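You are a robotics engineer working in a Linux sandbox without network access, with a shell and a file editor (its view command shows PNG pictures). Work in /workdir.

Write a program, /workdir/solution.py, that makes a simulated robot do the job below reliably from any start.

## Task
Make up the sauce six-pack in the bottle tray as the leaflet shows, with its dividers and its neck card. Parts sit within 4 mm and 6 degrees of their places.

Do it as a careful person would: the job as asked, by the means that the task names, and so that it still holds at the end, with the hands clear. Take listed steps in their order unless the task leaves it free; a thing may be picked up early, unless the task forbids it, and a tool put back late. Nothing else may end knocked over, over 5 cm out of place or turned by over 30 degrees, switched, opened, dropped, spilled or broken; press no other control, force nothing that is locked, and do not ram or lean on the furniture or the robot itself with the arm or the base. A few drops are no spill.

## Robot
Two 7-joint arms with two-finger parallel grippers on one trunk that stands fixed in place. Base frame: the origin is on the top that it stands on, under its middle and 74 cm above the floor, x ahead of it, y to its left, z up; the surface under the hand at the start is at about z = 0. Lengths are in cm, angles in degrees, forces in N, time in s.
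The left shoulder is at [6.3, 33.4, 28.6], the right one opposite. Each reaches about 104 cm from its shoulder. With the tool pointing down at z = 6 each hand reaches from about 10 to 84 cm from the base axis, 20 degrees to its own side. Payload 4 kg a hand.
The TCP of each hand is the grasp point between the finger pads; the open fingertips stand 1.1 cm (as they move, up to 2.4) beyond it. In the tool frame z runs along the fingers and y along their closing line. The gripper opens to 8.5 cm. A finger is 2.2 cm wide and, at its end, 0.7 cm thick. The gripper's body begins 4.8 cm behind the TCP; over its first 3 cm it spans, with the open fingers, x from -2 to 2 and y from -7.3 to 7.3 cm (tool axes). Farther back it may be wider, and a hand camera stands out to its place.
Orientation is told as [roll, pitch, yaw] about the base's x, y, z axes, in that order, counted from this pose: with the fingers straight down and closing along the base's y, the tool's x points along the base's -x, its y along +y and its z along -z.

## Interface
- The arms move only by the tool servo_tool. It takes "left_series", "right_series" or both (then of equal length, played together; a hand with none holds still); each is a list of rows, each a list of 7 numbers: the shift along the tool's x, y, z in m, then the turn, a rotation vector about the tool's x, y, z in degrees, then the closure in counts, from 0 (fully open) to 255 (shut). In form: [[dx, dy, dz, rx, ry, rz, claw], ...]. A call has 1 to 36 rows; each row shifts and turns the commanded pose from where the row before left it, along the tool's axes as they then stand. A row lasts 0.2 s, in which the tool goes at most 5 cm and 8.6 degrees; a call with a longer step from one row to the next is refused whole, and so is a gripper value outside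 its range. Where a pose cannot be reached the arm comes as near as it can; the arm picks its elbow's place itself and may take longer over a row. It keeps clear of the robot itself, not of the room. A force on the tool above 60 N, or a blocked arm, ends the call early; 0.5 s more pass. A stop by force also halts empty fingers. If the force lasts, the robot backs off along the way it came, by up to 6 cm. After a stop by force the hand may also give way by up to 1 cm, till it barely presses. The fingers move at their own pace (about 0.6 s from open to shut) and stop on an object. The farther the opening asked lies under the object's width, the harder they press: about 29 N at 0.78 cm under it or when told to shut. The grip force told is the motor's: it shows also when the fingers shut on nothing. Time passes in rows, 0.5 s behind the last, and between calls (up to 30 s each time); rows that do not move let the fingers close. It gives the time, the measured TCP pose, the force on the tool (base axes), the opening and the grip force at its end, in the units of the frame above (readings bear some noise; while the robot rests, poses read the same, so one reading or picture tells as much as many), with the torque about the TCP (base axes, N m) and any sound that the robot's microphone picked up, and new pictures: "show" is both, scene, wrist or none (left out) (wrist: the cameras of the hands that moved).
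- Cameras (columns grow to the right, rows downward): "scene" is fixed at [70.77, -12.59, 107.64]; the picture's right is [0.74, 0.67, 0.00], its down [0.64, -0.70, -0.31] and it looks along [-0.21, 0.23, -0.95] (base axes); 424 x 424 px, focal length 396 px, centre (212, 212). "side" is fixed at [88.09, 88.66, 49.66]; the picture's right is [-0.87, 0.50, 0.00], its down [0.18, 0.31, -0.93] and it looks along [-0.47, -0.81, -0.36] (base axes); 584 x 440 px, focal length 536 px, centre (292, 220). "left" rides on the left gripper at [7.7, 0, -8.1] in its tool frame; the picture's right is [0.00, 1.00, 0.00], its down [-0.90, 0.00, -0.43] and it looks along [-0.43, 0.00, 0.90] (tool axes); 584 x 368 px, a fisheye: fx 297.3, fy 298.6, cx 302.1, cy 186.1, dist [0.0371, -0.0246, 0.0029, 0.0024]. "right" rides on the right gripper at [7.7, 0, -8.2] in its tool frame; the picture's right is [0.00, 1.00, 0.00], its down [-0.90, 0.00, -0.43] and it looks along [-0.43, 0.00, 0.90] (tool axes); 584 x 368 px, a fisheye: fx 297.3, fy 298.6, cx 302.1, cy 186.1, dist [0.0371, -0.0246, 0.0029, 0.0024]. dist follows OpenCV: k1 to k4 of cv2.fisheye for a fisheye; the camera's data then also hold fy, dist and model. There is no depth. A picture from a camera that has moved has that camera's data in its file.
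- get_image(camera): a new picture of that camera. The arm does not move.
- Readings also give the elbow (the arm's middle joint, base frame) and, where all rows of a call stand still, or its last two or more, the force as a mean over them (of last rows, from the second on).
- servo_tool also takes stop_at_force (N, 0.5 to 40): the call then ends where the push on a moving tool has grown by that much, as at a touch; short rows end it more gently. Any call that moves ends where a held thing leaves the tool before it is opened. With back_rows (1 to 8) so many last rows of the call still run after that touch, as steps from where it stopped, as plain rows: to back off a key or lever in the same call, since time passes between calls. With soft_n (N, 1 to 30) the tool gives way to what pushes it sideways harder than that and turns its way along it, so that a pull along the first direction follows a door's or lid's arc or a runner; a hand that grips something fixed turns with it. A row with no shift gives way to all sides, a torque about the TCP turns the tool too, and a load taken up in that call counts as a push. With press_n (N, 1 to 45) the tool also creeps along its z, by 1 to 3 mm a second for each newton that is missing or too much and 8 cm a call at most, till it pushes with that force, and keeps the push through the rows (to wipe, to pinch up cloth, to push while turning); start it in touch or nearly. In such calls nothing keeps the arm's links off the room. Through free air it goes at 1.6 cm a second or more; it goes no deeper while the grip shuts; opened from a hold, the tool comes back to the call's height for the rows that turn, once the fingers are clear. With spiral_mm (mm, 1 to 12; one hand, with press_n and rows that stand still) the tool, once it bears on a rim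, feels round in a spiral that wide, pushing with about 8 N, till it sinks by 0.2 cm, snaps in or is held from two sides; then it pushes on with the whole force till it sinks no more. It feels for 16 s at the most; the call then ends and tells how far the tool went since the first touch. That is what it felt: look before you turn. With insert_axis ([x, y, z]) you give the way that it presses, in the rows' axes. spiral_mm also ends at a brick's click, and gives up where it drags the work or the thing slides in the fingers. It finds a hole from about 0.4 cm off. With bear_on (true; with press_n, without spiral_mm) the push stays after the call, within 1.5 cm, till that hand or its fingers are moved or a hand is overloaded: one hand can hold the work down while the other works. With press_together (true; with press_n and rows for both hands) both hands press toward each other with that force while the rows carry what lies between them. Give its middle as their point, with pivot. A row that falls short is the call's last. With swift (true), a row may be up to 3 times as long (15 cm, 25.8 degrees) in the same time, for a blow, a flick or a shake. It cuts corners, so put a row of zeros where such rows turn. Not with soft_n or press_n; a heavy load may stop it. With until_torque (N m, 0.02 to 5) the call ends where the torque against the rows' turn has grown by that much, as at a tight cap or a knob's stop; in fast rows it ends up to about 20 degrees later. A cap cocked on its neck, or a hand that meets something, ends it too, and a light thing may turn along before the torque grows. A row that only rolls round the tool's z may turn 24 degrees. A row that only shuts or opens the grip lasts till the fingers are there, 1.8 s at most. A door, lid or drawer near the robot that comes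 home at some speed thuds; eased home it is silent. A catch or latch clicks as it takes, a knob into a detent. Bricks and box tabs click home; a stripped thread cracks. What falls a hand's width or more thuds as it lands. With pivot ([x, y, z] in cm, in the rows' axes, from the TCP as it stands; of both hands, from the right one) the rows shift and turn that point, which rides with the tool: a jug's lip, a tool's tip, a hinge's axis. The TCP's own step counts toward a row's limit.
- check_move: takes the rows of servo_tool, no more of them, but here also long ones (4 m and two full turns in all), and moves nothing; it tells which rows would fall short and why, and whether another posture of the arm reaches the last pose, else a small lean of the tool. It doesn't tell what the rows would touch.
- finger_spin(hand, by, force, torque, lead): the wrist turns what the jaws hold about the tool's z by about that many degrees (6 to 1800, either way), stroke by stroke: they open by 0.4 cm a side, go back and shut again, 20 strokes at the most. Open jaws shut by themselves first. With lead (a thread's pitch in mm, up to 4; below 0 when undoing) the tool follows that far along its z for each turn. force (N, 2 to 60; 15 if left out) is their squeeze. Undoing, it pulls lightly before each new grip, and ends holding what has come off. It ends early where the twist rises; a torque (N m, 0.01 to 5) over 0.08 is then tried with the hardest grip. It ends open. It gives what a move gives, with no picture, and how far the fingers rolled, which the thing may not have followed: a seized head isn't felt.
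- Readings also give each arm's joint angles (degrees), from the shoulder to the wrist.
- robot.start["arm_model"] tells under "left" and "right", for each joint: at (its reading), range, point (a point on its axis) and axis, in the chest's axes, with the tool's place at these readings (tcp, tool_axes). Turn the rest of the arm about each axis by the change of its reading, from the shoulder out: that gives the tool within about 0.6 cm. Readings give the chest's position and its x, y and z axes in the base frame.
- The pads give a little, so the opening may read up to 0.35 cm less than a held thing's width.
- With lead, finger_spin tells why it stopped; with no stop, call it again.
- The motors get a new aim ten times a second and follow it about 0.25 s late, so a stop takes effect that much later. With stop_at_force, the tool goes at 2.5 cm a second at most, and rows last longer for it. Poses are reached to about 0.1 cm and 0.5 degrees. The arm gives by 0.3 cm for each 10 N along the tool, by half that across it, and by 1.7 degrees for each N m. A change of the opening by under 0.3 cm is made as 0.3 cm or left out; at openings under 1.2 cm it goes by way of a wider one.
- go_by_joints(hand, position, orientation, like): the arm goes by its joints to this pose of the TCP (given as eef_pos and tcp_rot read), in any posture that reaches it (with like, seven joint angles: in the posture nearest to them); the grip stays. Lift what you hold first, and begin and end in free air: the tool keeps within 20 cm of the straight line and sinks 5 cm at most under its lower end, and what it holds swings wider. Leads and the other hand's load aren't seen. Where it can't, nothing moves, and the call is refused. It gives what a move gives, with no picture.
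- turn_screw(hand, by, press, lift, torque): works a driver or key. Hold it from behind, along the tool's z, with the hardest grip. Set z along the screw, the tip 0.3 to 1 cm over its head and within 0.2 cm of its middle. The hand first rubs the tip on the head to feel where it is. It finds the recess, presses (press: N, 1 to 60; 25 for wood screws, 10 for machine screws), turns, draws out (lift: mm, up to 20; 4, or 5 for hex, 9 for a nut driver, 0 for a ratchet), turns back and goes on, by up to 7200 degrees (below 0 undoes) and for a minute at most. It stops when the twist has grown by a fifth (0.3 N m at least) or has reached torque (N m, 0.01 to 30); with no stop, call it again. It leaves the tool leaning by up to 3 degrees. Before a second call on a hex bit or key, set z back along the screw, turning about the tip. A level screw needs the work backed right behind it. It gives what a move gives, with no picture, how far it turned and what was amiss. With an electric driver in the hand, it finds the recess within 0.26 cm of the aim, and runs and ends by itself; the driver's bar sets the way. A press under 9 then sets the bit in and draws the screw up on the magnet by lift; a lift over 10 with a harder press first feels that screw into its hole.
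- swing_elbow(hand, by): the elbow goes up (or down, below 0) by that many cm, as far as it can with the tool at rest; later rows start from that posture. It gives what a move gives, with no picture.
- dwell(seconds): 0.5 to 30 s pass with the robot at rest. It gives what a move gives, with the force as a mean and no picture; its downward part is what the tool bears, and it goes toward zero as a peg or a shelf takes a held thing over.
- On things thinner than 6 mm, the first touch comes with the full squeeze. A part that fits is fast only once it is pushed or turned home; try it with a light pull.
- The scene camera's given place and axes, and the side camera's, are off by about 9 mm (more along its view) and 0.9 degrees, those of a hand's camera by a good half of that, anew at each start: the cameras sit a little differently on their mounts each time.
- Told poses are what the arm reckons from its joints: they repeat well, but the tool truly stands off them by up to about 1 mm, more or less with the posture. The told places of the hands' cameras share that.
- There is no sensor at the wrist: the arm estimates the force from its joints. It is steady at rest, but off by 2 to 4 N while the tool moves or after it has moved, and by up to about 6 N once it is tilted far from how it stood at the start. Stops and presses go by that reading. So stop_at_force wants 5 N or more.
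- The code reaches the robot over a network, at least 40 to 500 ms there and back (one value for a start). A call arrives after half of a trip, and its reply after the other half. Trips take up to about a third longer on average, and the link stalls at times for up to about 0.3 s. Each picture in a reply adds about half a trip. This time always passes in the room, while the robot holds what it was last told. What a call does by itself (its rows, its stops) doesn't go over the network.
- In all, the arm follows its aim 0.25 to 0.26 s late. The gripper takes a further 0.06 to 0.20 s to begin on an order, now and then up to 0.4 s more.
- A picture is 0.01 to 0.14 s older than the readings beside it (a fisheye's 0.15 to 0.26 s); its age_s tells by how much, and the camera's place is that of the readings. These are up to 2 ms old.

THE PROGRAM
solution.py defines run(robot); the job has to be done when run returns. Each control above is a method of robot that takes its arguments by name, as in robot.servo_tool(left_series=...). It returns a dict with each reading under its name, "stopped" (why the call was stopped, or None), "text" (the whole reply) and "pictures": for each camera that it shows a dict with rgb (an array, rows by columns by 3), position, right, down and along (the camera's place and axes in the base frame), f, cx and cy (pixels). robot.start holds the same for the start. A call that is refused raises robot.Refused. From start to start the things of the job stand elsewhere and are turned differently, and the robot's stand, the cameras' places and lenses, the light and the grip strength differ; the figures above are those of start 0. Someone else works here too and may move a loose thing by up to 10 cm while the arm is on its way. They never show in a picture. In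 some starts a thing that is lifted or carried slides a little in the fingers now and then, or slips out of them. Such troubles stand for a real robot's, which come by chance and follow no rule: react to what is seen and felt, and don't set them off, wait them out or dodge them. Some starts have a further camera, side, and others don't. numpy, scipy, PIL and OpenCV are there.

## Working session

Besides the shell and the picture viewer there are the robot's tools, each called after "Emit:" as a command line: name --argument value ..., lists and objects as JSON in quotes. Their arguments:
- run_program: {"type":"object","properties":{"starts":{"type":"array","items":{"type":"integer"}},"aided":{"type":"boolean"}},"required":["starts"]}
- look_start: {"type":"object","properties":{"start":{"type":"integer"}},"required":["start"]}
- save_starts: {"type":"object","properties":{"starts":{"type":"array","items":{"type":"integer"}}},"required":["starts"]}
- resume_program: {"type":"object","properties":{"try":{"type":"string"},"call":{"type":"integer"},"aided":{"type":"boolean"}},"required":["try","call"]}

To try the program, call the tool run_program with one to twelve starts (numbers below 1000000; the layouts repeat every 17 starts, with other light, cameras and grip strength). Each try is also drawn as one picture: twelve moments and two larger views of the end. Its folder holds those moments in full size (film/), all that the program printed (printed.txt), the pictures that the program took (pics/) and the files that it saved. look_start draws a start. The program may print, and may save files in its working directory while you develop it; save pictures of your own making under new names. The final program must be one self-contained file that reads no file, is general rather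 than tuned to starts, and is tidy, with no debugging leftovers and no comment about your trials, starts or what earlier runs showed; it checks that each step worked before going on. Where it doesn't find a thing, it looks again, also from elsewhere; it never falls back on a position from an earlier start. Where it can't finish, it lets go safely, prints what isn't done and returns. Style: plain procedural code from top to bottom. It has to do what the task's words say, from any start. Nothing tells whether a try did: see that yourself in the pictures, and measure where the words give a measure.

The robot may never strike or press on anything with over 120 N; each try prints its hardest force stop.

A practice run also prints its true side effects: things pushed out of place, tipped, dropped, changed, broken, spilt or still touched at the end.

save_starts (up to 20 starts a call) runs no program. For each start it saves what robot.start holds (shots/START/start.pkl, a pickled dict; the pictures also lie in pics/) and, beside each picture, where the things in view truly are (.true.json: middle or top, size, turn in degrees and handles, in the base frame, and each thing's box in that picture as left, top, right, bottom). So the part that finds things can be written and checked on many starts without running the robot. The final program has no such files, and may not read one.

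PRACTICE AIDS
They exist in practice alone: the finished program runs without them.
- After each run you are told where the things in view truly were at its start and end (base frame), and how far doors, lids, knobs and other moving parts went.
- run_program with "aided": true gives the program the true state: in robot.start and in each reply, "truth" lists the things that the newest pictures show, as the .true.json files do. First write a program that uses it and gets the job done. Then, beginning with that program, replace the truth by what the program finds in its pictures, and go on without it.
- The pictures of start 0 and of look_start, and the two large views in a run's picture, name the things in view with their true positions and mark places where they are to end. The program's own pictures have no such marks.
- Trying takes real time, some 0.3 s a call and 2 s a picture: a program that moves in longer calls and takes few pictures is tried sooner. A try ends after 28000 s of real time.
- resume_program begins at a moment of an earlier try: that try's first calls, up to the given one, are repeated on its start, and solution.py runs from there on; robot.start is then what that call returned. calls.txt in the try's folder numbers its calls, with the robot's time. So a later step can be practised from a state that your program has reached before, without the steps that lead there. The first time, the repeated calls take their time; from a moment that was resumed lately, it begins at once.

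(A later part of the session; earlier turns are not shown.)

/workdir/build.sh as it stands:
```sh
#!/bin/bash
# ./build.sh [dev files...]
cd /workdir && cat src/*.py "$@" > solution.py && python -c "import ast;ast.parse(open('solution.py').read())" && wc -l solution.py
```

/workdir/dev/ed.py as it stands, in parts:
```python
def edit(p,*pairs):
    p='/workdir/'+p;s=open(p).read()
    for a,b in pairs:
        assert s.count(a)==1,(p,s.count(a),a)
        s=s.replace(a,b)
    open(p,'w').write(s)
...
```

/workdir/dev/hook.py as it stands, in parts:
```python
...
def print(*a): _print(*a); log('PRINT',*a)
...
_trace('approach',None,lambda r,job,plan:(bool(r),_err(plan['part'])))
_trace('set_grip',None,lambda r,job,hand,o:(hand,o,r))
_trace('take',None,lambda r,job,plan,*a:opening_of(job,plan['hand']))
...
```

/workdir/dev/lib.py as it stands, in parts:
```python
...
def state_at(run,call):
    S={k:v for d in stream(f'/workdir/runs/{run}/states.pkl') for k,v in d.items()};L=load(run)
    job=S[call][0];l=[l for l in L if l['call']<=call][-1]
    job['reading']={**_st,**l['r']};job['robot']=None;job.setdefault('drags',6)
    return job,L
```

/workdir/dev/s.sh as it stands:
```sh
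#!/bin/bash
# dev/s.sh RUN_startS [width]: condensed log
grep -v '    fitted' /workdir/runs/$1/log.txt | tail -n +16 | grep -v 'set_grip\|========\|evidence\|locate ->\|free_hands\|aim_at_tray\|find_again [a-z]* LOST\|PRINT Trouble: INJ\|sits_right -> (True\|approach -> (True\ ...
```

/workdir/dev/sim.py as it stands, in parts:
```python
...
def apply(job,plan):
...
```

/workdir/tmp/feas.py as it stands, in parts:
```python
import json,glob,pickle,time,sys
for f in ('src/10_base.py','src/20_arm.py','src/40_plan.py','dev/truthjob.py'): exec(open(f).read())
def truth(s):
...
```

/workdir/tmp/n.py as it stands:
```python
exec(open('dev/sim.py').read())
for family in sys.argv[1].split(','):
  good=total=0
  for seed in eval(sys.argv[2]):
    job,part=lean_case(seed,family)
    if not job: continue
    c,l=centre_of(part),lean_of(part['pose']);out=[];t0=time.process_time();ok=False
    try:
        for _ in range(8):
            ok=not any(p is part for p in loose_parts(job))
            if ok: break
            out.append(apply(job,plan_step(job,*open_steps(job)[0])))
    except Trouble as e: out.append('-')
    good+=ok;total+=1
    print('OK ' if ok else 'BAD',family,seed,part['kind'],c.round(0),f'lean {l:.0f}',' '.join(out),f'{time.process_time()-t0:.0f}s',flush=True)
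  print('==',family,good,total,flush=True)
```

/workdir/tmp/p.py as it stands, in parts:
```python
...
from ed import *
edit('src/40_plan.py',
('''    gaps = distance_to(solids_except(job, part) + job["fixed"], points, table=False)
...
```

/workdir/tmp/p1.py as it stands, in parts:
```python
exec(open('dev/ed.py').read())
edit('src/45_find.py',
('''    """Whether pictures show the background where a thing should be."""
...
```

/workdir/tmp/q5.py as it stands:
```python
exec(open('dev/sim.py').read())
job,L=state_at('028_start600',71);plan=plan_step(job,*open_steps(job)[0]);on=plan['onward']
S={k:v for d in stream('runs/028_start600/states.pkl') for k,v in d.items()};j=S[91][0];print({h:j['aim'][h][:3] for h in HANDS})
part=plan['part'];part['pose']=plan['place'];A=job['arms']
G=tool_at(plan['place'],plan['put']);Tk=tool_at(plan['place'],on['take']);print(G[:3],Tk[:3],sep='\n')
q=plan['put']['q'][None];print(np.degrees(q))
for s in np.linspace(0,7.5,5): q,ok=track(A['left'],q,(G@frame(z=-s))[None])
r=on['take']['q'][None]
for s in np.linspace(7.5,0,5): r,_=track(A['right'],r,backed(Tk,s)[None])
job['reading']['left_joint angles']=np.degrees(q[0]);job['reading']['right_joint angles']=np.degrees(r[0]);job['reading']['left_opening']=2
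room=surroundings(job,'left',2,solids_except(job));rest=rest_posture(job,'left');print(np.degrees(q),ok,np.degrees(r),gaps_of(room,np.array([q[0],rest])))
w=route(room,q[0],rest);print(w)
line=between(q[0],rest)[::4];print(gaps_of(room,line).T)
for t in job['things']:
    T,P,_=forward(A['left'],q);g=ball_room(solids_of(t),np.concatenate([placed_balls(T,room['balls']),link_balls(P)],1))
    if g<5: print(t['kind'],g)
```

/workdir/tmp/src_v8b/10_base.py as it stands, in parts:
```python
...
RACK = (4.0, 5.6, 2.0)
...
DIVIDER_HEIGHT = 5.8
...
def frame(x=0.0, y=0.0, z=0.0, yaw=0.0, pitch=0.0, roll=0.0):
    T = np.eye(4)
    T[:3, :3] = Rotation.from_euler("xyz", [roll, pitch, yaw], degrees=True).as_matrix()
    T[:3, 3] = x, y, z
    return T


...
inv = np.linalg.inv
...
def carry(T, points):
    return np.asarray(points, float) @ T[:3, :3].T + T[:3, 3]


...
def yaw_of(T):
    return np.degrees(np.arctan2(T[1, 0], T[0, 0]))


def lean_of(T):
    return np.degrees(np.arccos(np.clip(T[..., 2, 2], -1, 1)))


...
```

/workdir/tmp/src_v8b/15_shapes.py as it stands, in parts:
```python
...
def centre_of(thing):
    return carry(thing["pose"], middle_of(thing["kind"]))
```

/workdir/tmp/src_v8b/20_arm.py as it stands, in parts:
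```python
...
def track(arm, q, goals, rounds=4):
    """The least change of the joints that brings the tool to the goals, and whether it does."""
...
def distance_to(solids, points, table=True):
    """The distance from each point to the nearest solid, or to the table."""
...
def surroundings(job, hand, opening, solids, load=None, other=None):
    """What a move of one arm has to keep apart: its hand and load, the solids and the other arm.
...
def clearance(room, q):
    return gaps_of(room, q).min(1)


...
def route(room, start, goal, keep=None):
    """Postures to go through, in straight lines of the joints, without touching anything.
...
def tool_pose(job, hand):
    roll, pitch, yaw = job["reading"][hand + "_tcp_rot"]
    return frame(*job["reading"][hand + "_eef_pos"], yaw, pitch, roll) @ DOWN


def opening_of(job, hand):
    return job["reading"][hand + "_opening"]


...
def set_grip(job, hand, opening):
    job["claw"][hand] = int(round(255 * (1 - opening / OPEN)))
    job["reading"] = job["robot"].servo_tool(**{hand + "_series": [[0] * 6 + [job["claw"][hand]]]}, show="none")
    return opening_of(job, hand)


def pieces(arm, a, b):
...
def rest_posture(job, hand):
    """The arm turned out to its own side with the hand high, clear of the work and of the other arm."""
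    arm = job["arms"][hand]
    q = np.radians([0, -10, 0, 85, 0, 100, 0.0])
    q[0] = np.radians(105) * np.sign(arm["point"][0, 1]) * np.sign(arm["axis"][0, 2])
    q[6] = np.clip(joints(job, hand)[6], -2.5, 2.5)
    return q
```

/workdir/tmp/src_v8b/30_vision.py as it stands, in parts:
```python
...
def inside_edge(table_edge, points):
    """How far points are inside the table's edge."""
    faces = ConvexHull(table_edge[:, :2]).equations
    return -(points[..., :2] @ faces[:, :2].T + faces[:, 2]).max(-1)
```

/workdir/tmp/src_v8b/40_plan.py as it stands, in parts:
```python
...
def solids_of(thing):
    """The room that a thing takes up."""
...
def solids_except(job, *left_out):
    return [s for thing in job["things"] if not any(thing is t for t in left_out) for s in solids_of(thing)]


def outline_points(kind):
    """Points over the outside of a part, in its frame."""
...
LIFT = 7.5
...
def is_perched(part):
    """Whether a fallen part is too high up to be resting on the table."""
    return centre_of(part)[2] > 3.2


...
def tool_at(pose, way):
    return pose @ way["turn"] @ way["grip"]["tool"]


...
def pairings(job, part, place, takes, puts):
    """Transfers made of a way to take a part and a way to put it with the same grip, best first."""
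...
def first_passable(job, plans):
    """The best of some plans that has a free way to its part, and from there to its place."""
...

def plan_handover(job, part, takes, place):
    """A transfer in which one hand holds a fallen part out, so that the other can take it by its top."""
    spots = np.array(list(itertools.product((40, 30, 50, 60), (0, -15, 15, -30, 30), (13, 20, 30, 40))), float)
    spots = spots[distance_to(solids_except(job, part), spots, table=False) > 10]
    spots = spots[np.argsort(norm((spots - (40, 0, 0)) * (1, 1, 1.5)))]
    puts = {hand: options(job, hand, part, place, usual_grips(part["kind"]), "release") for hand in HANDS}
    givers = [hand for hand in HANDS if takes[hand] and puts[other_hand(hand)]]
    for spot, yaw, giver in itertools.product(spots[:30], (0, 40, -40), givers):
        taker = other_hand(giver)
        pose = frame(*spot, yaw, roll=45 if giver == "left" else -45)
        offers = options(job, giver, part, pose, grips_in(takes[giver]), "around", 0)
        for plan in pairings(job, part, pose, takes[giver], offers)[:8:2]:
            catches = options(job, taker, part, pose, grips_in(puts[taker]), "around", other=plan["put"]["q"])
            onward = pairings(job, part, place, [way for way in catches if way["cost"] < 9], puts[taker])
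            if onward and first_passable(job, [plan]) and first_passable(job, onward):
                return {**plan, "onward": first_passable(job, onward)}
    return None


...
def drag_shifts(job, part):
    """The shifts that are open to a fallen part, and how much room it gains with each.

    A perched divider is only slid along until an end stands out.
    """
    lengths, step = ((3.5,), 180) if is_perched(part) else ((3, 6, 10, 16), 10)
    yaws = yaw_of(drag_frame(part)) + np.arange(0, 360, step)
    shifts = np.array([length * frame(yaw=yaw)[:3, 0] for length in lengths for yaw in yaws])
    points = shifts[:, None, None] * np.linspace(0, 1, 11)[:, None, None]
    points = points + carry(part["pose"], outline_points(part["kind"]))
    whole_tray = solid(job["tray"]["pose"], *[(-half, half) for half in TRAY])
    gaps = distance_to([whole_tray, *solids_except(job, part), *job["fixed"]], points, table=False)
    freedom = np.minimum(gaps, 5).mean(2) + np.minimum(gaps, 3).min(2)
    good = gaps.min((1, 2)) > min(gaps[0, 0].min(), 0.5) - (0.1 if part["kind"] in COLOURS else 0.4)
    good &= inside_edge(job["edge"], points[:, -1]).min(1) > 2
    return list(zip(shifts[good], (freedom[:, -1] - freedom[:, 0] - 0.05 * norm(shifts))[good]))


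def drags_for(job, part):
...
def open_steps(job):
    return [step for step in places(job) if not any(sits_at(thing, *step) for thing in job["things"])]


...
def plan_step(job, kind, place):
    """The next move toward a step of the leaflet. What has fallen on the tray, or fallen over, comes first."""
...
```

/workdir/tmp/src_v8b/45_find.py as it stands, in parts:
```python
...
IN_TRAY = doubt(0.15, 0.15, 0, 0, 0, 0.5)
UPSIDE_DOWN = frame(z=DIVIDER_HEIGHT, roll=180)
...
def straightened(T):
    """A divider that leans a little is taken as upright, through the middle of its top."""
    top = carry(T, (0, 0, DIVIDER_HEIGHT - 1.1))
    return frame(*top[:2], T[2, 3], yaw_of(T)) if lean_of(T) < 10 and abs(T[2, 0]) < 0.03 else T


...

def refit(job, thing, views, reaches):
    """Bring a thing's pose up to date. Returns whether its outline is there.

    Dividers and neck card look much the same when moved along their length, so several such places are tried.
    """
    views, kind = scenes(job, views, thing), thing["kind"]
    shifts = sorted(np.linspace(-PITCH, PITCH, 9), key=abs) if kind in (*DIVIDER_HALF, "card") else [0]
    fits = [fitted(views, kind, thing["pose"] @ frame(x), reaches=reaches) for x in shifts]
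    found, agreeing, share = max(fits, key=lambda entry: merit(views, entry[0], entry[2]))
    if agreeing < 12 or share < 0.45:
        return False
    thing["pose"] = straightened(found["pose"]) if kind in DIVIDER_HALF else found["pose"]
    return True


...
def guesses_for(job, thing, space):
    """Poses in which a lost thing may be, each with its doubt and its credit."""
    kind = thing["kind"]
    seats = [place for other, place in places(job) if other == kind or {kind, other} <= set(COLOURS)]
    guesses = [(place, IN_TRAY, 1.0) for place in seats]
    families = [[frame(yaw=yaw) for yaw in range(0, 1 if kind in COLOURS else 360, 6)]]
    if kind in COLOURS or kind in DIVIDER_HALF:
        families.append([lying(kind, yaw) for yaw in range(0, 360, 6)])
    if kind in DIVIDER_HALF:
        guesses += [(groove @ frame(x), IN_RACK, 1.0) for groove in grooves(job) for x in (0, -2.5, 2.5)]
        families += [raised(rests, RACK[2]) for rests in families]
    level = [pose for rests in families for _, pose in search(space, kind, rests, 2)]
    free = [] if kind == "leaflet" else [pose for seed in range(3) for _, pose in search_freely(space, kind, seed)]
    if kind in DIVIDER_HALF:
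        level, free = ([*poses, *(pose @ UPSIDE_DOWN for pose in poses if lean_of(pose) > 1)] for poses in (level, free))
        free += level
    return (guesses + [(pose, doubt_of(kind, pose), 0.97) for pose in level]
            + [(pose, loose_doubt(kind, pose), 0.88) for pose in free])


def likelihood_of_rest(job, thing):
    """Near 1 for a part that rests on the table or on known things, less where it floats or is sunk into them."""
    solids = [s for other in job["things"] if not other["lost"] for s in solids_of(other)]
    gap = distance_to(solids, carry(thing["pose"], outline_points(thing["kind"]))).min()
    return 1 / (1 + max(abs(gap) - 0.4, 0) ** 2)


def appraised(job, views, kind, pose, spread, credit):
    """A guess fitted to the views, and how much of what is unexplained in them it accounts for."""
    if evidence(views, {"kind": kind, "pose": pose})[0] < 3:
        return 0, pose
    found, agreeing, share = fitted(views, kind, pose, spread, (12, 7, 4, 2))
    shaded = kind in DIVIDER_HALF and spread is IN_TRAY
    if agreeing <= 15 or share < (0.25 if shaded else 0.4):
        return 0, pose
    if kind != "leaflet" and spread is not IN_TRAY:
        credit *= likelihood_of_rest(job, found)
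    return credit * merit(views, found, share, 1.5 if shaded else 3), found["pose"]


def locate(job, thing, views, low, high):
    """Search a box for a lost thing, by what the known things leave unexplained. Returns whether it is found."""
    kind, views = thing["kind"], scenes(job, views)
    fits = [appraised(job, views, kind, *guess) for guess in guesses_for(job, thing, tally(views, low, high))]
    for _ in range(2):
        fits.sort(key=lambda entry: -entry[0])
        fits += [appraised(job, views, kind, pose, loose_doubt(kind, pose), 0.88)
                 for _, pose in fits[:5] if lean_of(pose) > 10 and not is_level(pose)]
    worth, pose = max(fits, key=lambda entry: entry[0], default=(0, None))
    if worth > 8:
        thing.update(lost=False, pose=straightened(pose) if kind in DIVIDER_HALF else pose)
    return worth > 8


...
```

```bash
cd /workdir && grep -h "fitted \[[0-9]*, [0-9]*\] \(long\|short\)" runs/02[026]_*/log.txt | sed -e 's/.*lean \([0-9]*\).*/\1/' | sort -n | uniq -c | head -20; grep -n "c15[0-9]\]" runs/028_start610/log.txt | grep -v "    fitted" | cut -c1-220; grep "c15[0-5]\]" runs/028_start610/log.txt | grep "    fitted" | tail -12| cut -c1-200
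```

```text
     78 0
     22 1
      6 2
      3 3
      1 7
      1 26
      1 87
      2 88
      1 89
      4 90
      1 91
      1 96
290:[ 324.0 c153] approach -> (True, 'short at [24.56 50.1   3.5 ] yaw 88.3 lean 0 err [-0.14  0.1   0.  ] dyaw -1.7 tilt 7') (1.1s)
291:[ 328.9 c156]   stopped servo_tool stopped in row 1 (left hand): the force on the tool passed its limit at 60 N (the readings are from after the stop); the commanded pose is now the mea
292:[ 329.9 c156] set_grip -> ('left', 0, 0.33) (0.0s)
293:[ 331.1 c157] take TROUBLE the short divider is not in the hand
294:[ 331.1 c157] PRINT Trouble: the short divider is not in the hand.
295:[ 331.1 c157] free_hands 
296:[ 333.3 c159] set_grip -> ('left', 2.6, 2.61) (0.0s)
[ 324.0 c153]     fitted [44, 47] short at [24.78 50.13  3.48] yaw 88.2 lean 7 err [ 0.08  0.13 -0.02] dyaw -1.8 tilt 7 290 0.76
[ 324.0 c153]     fitted [44, 47] short at [24.77 50.1   3.48] yaw 88.2 lean 7 err [ 0.07  0.1  -0.02] dyaw -1.8 tilt 7 292 0.76
[ 324.0 c153]     fitted [44, 47] short at [24.78 50.12  3.48] yaw 88.2 lean 7 err [ 0.08  0.12 -0.02] dyaw -1.8 tilt 7 289 0.76
[ 324.0 c153]     fitted [44, 47] short at [24.77 50.11  3.48] yaw 88.3 lean 7 err [ 0.07  0.11 -0.02] dyaw -1.7 tilt 7 290 0.76
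[ 324.0 c153]     fitted [44, 47] short at [24.77 50.1   3.48] yaw 88.3 lean 7 err [ 0.07  0.1  -0.02] dyaw -1.7 tilt 7 295 0.77
[ 324.0 c153]     fitted [44, 47] short at [24.32 48.05  3.49] yaw 86.7 lean 5 err [-0.38 -1.95 -0.01] dyaw -3.3 tilt 7 115 0.44
[ 324.0 c153]     fitted [44, 47] short at [24.79 50.63  3.48] yaw 88.4 lean 6 err [ 0.09  0.63 -0.02] dyaw -1.6 tilt 7 238 0.61
[ 324.0 c153]     fitted [44, 47] short at [24.43 44.25  3.5 ] yaw 89.4 lean 3 err [-0.27 -5.75 -0.  ] dyaw -0.6 tilt 7 122 0.38
[ 324.0 c153]     fitted [44, 47] short at [24.78 55.51  3.49] yaw 90.0 lean 4 err [ 0.08  5.51 -0.01] dyaw 0.0 tilt 7 154 0.42
```

```bash
cd /workdir && OMP_NUM_THREADS=1 timeout 500 python tmp/q5.py 2>&1 | tail -40; dev/s.sh 028_start600 170 | tail -32
```

```text
{'left': array([[ -0.82,   0.  ,   0.58,  39.47],
       [  0.41,   0.71,   0.58, -19.63],
       [ -0.41,   0.71,  -0.58,  17.64]]), 'right': array([[  1.  ,  -0.  ,  -0.  ,  50.  ],
       [  0.  ,  -0.71,   0.71, -18.96],
       [ -0.  ,  -0.71,  -0.71,  16.96]])}
[[ -0.82   0.     0.57  42.2 ]
 [  0.41   0.71   0.58 -16.94]
 [ -0.41   0.71  -0.58  14.94]]
[[  1.    -0.    -0.    50.  ]
 [  0.    -0.71   0.71 -18.96]
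 [ -0.    -0.71  -0.71  16.96]]
[[ 74.71  72.16   0.02  33.64  46.55 103.55 119.18]]
[[ 79.09  82.78   2.4    1.11  49.24 120.97 134.04]] [False] [[-10.24  35.43  -0.04 104.41 -51.57  62.64  44.39]] [[ 2.57 27.77 -4.4 ]
 [13.65 16.29 50.9 ]]
[array([0.73, 0.87, 0.01, 0.13, 0.69, 1.94, 2.74]), array([-1.83, -0.17,  0.  ,  1.48,  0.  ,  1.75,  2.34])]
[[ 2.57  2.33  5.27  7.92  8.29  5.15  3.87  6.71  8.68  9.91 10.64 10.84 10.95 11.86 12.25 12.62 12.99 13.33 13.59 13.78 13.88 13.9  13.84 13.7 ]
 [27.77 27.65 27.49 27.27 27.01 26.7  26.34 25.94 25.5  25.03 24.51 23.97 23.4  22.8  22.18 21.54 20.89 20.23 19.57 18.91 18.26 17.63 17.02 16.43]
 [-4.4   0.15 -2.87  2.55  7.62 15.04 23.09 31.13 38.91 46.33 52.46 52.45 52.44 52.41 52.38 52.34 52.29 52.23 52.16 52.1  52.03 51.95 51.68 51.05]]
long [2.57]
[c40] plan_step -> left cost 5.6 grip 0.3,2.6 lean 30 to [20.06 24.99 0.3 ] lean 0
[c52] take -> 0.28 (0.0s)
[c53] INJECT lean long 0.46
[c71] find_again -> long at [26.48 49.93 4.44] lean 40 err [-0.02 0.13 0.14] tilt 40 (12.8s)
[c71] plan_step -> left cost 18.3 grip 0.3,2.0 lean 35 to [ 50. -15. 13.] lean 45 HANDOVER
[c80] take -> 0.28 (0.0s)
[c91] PRINT Trouble: the left arm finds no free way.
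[c92] put_aside 
[c92] PRINT Trouble: the left arm finds no free way.
[c93] put_aside 
[c93] PRINT Trouble: the left arm finds no free way.
[c94] put_aside 
[c94] PRINT Trouble: the left arm finds no free way.
[c95] put_aside 
[c95] PRINT Trouble: the left arm finds no free way.
[c96] put_aside 
[c96] PRINT Trouble: the left arm finds no free way.
[c97] put_aside 
[c97] PRINT Trouble: the left arm finds no free way.
[c98] put_aside 
[c98] PRINT Trouble: the left arm finds no free way.
[c99] put_aside 
[c99] PRINT Trouble: the left arm finds no free way.
[c101] stopped servo_tool stopped in row 5 (right hand): the force on the tool changed by as much as was asked
[c110] PRINT Not in place: long divider, short divider, short divider, green bottle, green bottle, red bottle, red bottle, yellow bottle, yellow bottle, neck card.
```

```bash
cd /workdir && python - <<'EOF'
exec(open('dev/ed.py').read())
edit('src/45_find.py',
('''    """A divider that leans a little is taken as upright, through the middle of its top."""
    top = carry(T, (0, 0, DIVIDER_HEIGHT - 1.1))
    return frame(*top[:2], T[2, 3], yaw_of(T)) if''','''    """A divider that leans a little is taken as upright: under its top or, if it plainly leans, over its foot."""
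    anchor = carry(T, (0, 0, DIVIDER_HEIGHT - 1.1 if lean_of(T) < 4 else 0))
    return frame(*anchor[:2], T[2, 3], yaw_of(T)) if'''),
('''    if agreeing < 12 or share < 0.45:
        return False
''','''    if agreeing < 12 or share < 0.45 or likelihood_of_rest(job, thing, found["pose"]) < 0.7:
        return False
'''),
('''def likelihood_of_rest(job, thing):
    """Near 1 for a part that rests on the table or on known things, less where it floats or is sunk into them."""
    solids = [s for other in job["things"] if not other["lost"] for s in solids_of(other)]
    gap = distance_to(solids, carry(thing["pose"], outline_points(thing["kind"]))).min()
    return 1 / (1 + max(abs(gap) - 0.4, 0) ** 2)


def appraised(job, views, kind, pose, spread, credit):
    """A guess fitted to the views, and how much of what is unexplained in them it accounts for."""
''','''def appraised(job, thing, views, pose, spread, credit):
    """A guess fitted to the views, and how much of what is unexplained in them it accounts for."""
    kind = thing["kind"]
'''),
('''    if kind != "leaflet" and spread is not IN_TRAY:
        credit *= likelihood_of_rest(job, found)
''','''    if spread is not IN_TRAY:
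        credit *= likelihood_of_rest(job, thing, found["pose"])
'''),
('''def refit(job, thing, views, reaches):''','''def likelihood_of_rest(job, thing, T):
    """Near 1 for a pose in which a thing rests on the table or on others, less where it floats or is sunk into them."""
    if thing["kind"] == "leaflet":
        return 1
    solids = solids_except(job, thing, *[other for other in job["things"] if other["lost"]])
    gap = distance_to(solids, carry(T, outline_points(thing["kind"]))).min()
    return 1 / (1 + max(abs(gap) - 0.4, 0) ** 2)


def refit(job, thing, views, reaches):'''),
('''    fits = [appraised(job, views, kind, *guess) for''','''    fits = [appraised(job, thing, views, *guess) for'''),
('''appraised(job, views, kind, pose, loose_doubt''','''appraised(job, thing, views, pose, loose_doubt'''),
('''        level, free = ([*poses, *(pose @ UPSIDE_DOWN for pose in poses if lean_of(pose) > 1)] for poses in (level, free))
        free += level
''','''        level += [pose @ UPSIDE_DOWN for pose in level if lean_of(pose) > 1]
        free += [pose @ UPSIDE_DOWN for pose in free] + level
'''))
edit('src/20_arm.py',
('''show="none")
    return opening_of(job, hand)
''','''show="none")
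    if job["reading"]["stopped"]:
        job["aim"][hand] = tool_pose(job, hand)
'''))
edit('dev/hook.py',("lambda r,job,hand,o:(hand,o,r))","lambda r,job,hand,o:(hand,o,opening_of(job,hand)))"))
edit('src/40_plan.py',
('''    A perched divider is only slid along until an end stands out.
    """
    lengths, step = ((3.5,), 180)''','''    A perched divider is only slid along until an end stands out, with its middle still over the rack.
    """
    lengths, step = ((2, 3.5), 180)'''),
('''    good &= inside_edge(job["edge"], points[:, -1]).min(1) > 2
''','''    good &= inside_edge(job["edge"], points[:, -1]).min(1) > 2
    if is_perched(part):
        good &= np.abs(carry(inv(job["rack"]["pose"]), centre_of(part) + shifts)[:, 0]) < RACK[0]
'''),
('''def plan_handover(job''','''def gets_away(job, plan):
    """Whether the hand that holds a part out can draw back and go to rest once the other has taken it."""
    giver, catch = plan["hand"], plan["onward"]["take"]
    holding, _ = track(job["arms"][catch["hand"]], catch["q"][None], tool_at(plan["place"], catch)[None], 6)
    room = surroundings(job, giver, plan["grip"]["around"], solids_except(job, plan["part"]), other=holding[0])
    back = tool_at(plan["place"], plan["put"]) @ frame(z=-LIFT)
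    q, reached = track(room["arm"], plan["put"]["q"][None], back[None], 6)
    return reached[0] and clearance(room, q)[0] > 0 and route(room, q[0], rest_posture(job, giver))


def plan_handover(job'''),
('''            onward = pairings(job, part, place, [way for way in catches if way["cost"] < 9], puts[taker])
            if onward and first_passable(job, [plan]) and first_passable(job, onward):
                return {**plan, "onward": first_passable(job, onward)}
''','''            onward = pairings(job, part, place, [way for way in catches if way["cost"] < 9], puts[taker])
            plan["onward"] = first_passable(job, [on for on in onward[:6] if gets_away(job, {**plan, "onward": on})])
            if plan["onward"] and first_passable(job, [plan]):
                return plan
'''))
edit('src/40_plan.py',
('''def gets_away(job, plan):''','''def gets_away(job, plan, catch):'''),
('''    giver, catch = plan["hand"], plan["onward"]["take"]
''','''    giver = plan["hand"]
'''),
('''            plan["onward"] = first_passable(job, [on for on in onward[:6] if gets_away(job, {**plan, "onward": on})])
            if plan["onward"] and first_passable(job, [plan]):
                return plan
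''','''            onward = first_passable(job, [rest for rest in onward[:6] if gets_away(job, plan, rest["take"])])
            if onward and first_passable(job, [plan]):
                return {**plan, "onward": onward}
'''))
EOF
OMP_NUM_THREADS=1 timeout 500 python tmp/q5.py 2>&1 | tail -14; cat tmp/f.py
```

```text
{'left': array([[ -0.82,   0.  ,   0.58,  39.47],
       [  0.41,   0.71,   0.58, -19.63],
       [ -0.41,   0.71,  -0.58,  17.64]]), 'right': array([[  1.  ,  -0.  ,  -0.  ,  50.  ],
       [  0.  ,  -0.71,   0.71, -18.96],
       [ -0.  ,  -0.71,  -0.71,  16.96]])}
Traceback (most recent call last):
  File "/workdir/tmp/q5.py", line 5, in <module>
    G=tool_at(plan['place'],plan['put']);Tk=tool_at(plan['place'],on['take']);print(G[:3],Tk[:3],sep='\n')
                                                                  ~~^^^^^^^^
TypeError: 'NoneType' object is not subscriptable
exec(open('dev/sim.py').read())
kinds=sys.argv[1].split(',')
for seed in (eval(sys.argv[2])):
    rng=np.random.default_rng(seed);n=seed%17;job=layout(n)
    if len(job['things'])<13: continue
    k=rng.choice([i for i,(kind,_) in enumerate(STEPS) if kind in kinds])
    for kind,place in places(job)[:k]:
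        [p for p in loose_parts(job) if p['kind']==kind][0]['pose']=place
    kind,place=places(job)[k];part=[p for p in loose_parts(job) if p['kind']==kind][0]
    fall(job,part,rng,9 if kind in COLOURS else 5);c=centre_of(part);out=[];t0=time.process_time();ok=False
    try:
        for _ in range(12):
            ok=not any(p is part for p in loose_parts(job))
            if ok: break
            out.append(apply(job,plan_step(job,*open_steps(job)[0])))
    except Trouble as e: out.append(str(e))
    print('OK ' if ok else 'BAD',seed,kind,c[:2].round(0),' '.join(out),f'{time.process_time()-t0:.0f}s',flush=True)
```

```bash
cd /workdir && cat > tmp/q6.py <<'EOF'
exec(open('dev/sim.py').read())
job,L=state_at('028_start600',71)
for _ in range(3):
    t0=time.process_time();plan=plan_step(job,*open_steps(job)[0]);print(plan['part']['kind'],apply(job,plan),time.process_time()-t0)
EOF
export OMP_NUM_THREADS=1; (timeout 560 python tmp/f.py long,short 'range(0,24)' > tmp/f_v9a.txt 2>&1 &) ; timeout 200 python tmp/q6.py; timeout 350 python tmp/n.py neighbour 'range(0,17)'; cat tmp/f_v9a.txt
```

```text
long l16(0.3,2.0)^ 28.090217702
long r3(0.3,2.6) 1.7604282360000028
short r6(0.3,2.6) 0.4105051280000005
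OK  neighbour 0 short [ 38. -19.   5.] lean 21 lPUSH[0. 2.] l14(0.3,2.0)>r15(0.3,2.6) 3s
OK  neighbour 1 long [23. -1.  4.] lean 60 r19(0.3,2.0)>l11(0.3,2.6) 2s
OK  neighbour 2 short [24. 50.  5.] lean 24 lPUSH[ 0. -4.] r15(0.3,2.0)>l13(0.3,2.6) 4s
OK  neighbour 3 short [ 37. -19.   4.] lean 40 lPUSH[-0. -4.] r18(5.8,7.2)>l8(0.3,2.6) 2s
OK  neighbour 4 short [ 21. -11.   5.] lean 23 l16(0.3,2.0)>r12(0.3,2.6) 3s
OK  neighbour 5 short [22. 50.  5.] lean 31 lPUSH[-0.  4.] l15(0.3,2.0)^ l4(0.3,2.6) 17s
OK  neighbour 6 long [53. 43.  5.] lean 34 r19(0.3,2.0)>l10(0.3,2.6) 12s
OK  neighbour 7 short [22. 50.  5.] lean 29 lPUSH[-0.  4.] l14(0.3,2.0)>r12(0.3,2.6) 9s
OK  neighbour 8 short [ 37. -39.   4.] lean 37 rPUSH[0. 2.] r18(5.8,7.2)>l9(0.3,2.6) 1s
OK  neighbour 9 long [55. 44.  4.] lean 49 l18(0.3,2.0)>r11(0.3,2.6) 11s
OK  neighbour 10 short [22. 51.  5.] lean 26 lPUSH[-0.  2.] l14(0.3,2.0)^ r4(0.3,2.6) 28s
OK  neighbour 11 long [18. 12.  5.] lean 21 l13(0.3,2.0)>r11(0.3,2.6) 2s
OK  neighbour 12 short [24. 49.  5.] lean 27 lPUSH[-0. -2.] r18(0.3,2.0)>l13(0.3,2.6) 7s
OK  neighbour 13 short [ 13. -19.   5.] lean 30 lRUB[1. 1.] l14(0.3,2.0)>r14(0.3,2.6) 4s
OK  neighbour 14 long [12. -1.  4.] lean 54 l17(0.3,2.0)>r12(0.3,2.6) 1s
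OK  neighbour 15 short [22. 52.  5.] lean 22 lPUSH[-0.  2.] l13(0.3,2.0)>r12(0.3,2.6) 9s
OK  neighbour 16 short [23. 49.  5.] lean 33 lPUSH[-0.  4.] lPUSH[-0.  2.] l15(0.3,2.0)^ r4(0.3,2.6) 32s
== neighbour 17 17
OK  0 short [ 38. -31.] l12(5.8,7.2)>r9(0.3,2.6) 1s
OK  1 short [ 14. -16.] l12(5.8,7.2)>r9(0.3,2.6) 1s
OK  2 short [34. 46.] l12(5.8,7.2)>r10(0.3,2.6) 3s
OK  3 short [ 31. -31.] l12(5.8,7.2)>r9(0.3,2.6) 1s
OK  4 short [ 14. -23.] lDRAG[-9.  5.] l12(5.8,7.2)>r14(0.3,2.6) 5s
OK  5 short [25. 40.] rRUB[ 3. -1.] l13(5.8,7.2)>r10(0.3,2.6) 3s
OK  6 short [44. 40.] l3(0.3,2.6) l12(5.8,7.2)>r9(0.3,2.6) 13s
OK  7 short [27. 42.] rRUB[ 3. -2.] l13(5.8,7.2)>r9(0.3,2.6) 12s
OK  8 short [ 43. -32.] r12(5.8,7.2)>l9(0.3,2.6) 0s
OK  9 short [63. 53.] l11(5.8,7.2)>r10(0.3,2.6) 8s
OK  10 short [26. 63.] l11(5.8,7.2)>r10(0.3,2.6) 3s
OK  11 long [21. 21.] r13(5.8,7.2)>l9(0.3,2.6) 1s
OK  12 short [19. 40.] l4(0.3,2.6) lRUB[16.  0.] l12(5.8,7.2)>r10(0.3,2.6) 6s
OK  13 short [ 21. -18.] l11(5.8,7.2)>r9(0.3,2.6) 0s
OK  15 short [23. 40.] lRUB[3. 1.] l16(5.8,6.4)>r10(0.3,2.6) 6s
OK  16 short [28. 59.] l12(5.8,7.2)>r10(0.3,2.6) 5s
OK  17 short [ 37. -10.] l12(5.8,7.2)>r14(0.3,2.6) 0s
OK  18 short [ 15. -11.] l12(5.8,7.2)>r11(0.3,2.6) 1s
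OK  19 short [27. 43.] l5(0.3,2.6) rRUB[ 6. -2.] l12(5.8,7.2)>r10(0.3,2.6) 8s
OK  20 short [ 46. -33.] r13(5.8,7.2)>l9(0.3,2.6) 0s
OK  21 long [27. -5.] l12(5.8,7.2)>r8(0.3,2.6) 1s
OK  22 short [26. 58.] lRUB[-0.  6.] l11(5.8,7.2)>r10(0.3,2.6) 8s
OK  23 long [56. 35.] l11(5.8,7.2)>r10(0.3,2.6) 11s
```

```bash
cd /workdir && cp -r src tmp/src_v9 && export OMP_NUM_THREADS=1; (timeout 570 python tmp/shift.py 0 long,short,card,red > tmp/shift_v9.txt 2>&1 &) ; timeout 570 python tmp/loc.py 0 tmp/loc_v9_0.txt '028|013' 2>&1 | tail; cat tmp/loc_v9_0.txt | cut -c1-150; cat tmp/shift_v9.txt
```

```text
013_start104 127 1 green 0.12 lean 0 tilt 0 z 6.5 d [ 0.11  0.03 -0.05] 6s
013_start104 226 1 yellow 0.05 lean 90 tilt 90 z 2.3 d [-0.01  0.05  0.  ] 5s
013_start104 255 1 yellow 0.13 lean 90 tilt 90 z 2.3 d [ 0.13 -0.05 -0.  ] 5s
013_start104 287 1 yellow 0.14 lean 90 tilt 90 z 2.3 d [ 0.13 -0.05 -0.  ] 5s
013_start104 350 1 yellow 0.13 lean 47 tilt 47 z 6.0 d [-0.08  0.09 -0.05] 5s
013_start106 194 1 yellow 0.14 lean 0 tilt 0 z 6.5 d [ 0.13 -0.02 -0.05] 5s
028_start600 71 1 long 0.20 lean 40 tilt 40 z 4.3 d [-0.01  0.13  0.14] 11s
028_start602 70 1 long 0.08 lean 90 tilt 90 z 2.2 d [ 0.06  0.02 -0.05] 12s
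028_start602 95 1 long 0.09 lean 90 tilt 90 z 2.2 d [ 0.05  0.06 -0.05] 12s
028_start602 167 1 short 0.07 lean 32 tilt 32 z 4.5 d [0.07 0.   0.01] 10s short:0.4
028_start602 188 1 short 0.17 lean 34 tilt 37 z 4.4 d [0.15 0.06 0.02] 10s
028_start602 247 1 short 0.07 lean 90 tilt 90 z 0.2 d [ 0.05  0.01 -0.05] 9s
028_start604 73 1 long 0.11 lean 0 tilt 0 z 3.5 d [ 0.04 -0.11  0.  ] 10s
028_start604 104 1 long 0.28 lean 0 tilt 7 z 3.5 d [-0.24  0.14 -0.  ] 10s
028_start604 156 1 short 0.21 lean 50 tilt 49 z 3.8 d [ 0.07 -0.18  0.08] 10s short:0.5
028_start604 177 1 short 0.09 lean 49 tilt 49 z 3.8 d [ 0.05  0.01 -0.07] 9s
028_start604 198 1 short 0.14 lean 51 tilt 51 z 3.5 d [0.1  0.06 0.08] 10s
028_start604 276 1 short 0.07 lean 0 tilt 0 z 4.9 d [ 0.02 -0.06  0.  ] 8s
028_start604 303 1 short 0.11 lean 29 tilt 30 z 4.8 d [ 0.11 -0.   -0.02] 8s
028_start606 77 1 long 0.04 lean 0 tilt 0 z 4.9 d [-0.03  0.03  0.  ] 11s
028_start606 128 1 short 0.47 lean 60 tilt 49 z 3.8 d [ 0.33 -0.31 -0.13] 10s
028_start606 152 1 short 0.12 lean 44 tilt 46 z 3.8 d [ 0.03  0.08 -0.08] 10s
028_start606 176 1 short 0.04 lean 51 tilt 50 z 3.3 d [ 0.03  0.03 -0.01] 10s
028_start606 197 1 short 0.09 lean 74 tilt 72 z 1.5 d [ 0.07 -0.01  0.05] 10s
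028_start606 259 1 short 0.07 lean 0 tilt 0 z 3.5 d [0.07 0.01 0.  ] 8s
028_start606 290 1 short 0.18 lean 95 tilt 95 z 1.8 d [ 0.17  0.03 -0.01] 9s
028_start609 72 1 long 0.17 lean 90 tilt 90 z 2.2 d [-0.11  0.12 -0.05] 12s
028_start609 102 1 long 0.11 lean 90 tilt 90 z 2.2 d [-0.08  0.06 -0.05] 12s
028_start609 172 1 short 0.37 lean 0 tilt 7 z 3.5 d [-0.36  0.06  0.  ] 9s
028_start609 204 1 short 0.37 lean 0 tilt 7 z 3.5 d [0.37 0.04 0.  ] 9s
028_start609 256 1 short 0.05 lean 0 tilt 0 z 4.9 d [0.02 0.05 0.  ] 8s
028_start611 71 1 long 0.29 lean 0 tilt 7 z 3.5 d [0.28 0.1  0.  ] 10s
028_start611 102 1 long 0.27 lean 0 tilt 6 z 3.5 d [0.25 0.11 0.  ] 10s
028_start611 153 1 short 0.15 lean 0 tilt 1 z 3.5 d [0.1  0.12 0.  ] 9s
028_start611 184 1 short 0.26 lean 36 tilt 39 z 4.4 d [ 0.07  0.25 -0.03] 10s
028_start611 205 1 short 0.26 lean 45 tilt 46 z 3.8 d [0.07 0.24 0.07] 10s
028_start611 274 1 short 0.12 lean 0 tilt 0 z 4.9 d [-0.01  0.12  0.  ] 7s
028_start611 286 1 card 0.14 lean 0 tilt 0 z 3.2 d [0.03 0.14 0.  ] 6s
runs/013_start104 26 short 1.5 WRONG 0.31
('bottle', 0) {'ok': 12}
('bottle', 0.7) {'ok': 12}
('bottle', 1.5) {'lost': 1, 'ok': 11}
('bottle', 2.5) {'lost': 7, 'gone': 5}
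('bottle', 4) {'lost': 1, 'gone': 11}
('bottle', 6) {'gone': 12}
('card', 0) {'ok': 6}
('card', 0.7) {'ok': 6}
('card', 1.5) {'ok': 6}
('card', 2.5) {'gone': 6}
('card', 4) {'ok': 1, 'gone': 5}
('card', 6) {'gone': 6}
('long', 0) {'ok': 6}
('long', 0.7) {'ok': 6}
('long', 1.5) {'ok': 6}
('long', 2.5) {'ok': 6}
('long', 4) {'ok': 6}
('long', 6) {'ok': 3, 'gone': 3}
('short', 0) {'ok': 12}
('short', 0.7) {'ok': 12}
('short', 1.5) {'WRONG': 1, 'ok': 11}
('short', 2.5) {'ok': 12}
('short', 4) {'ok': 11, 'gone': 1}
('short', 6) {'ok': 7, 'gone': 5}
```

```bash
cd /workdir && ./build.sh dev/hook.py
```

```text
2209 solution.py
```

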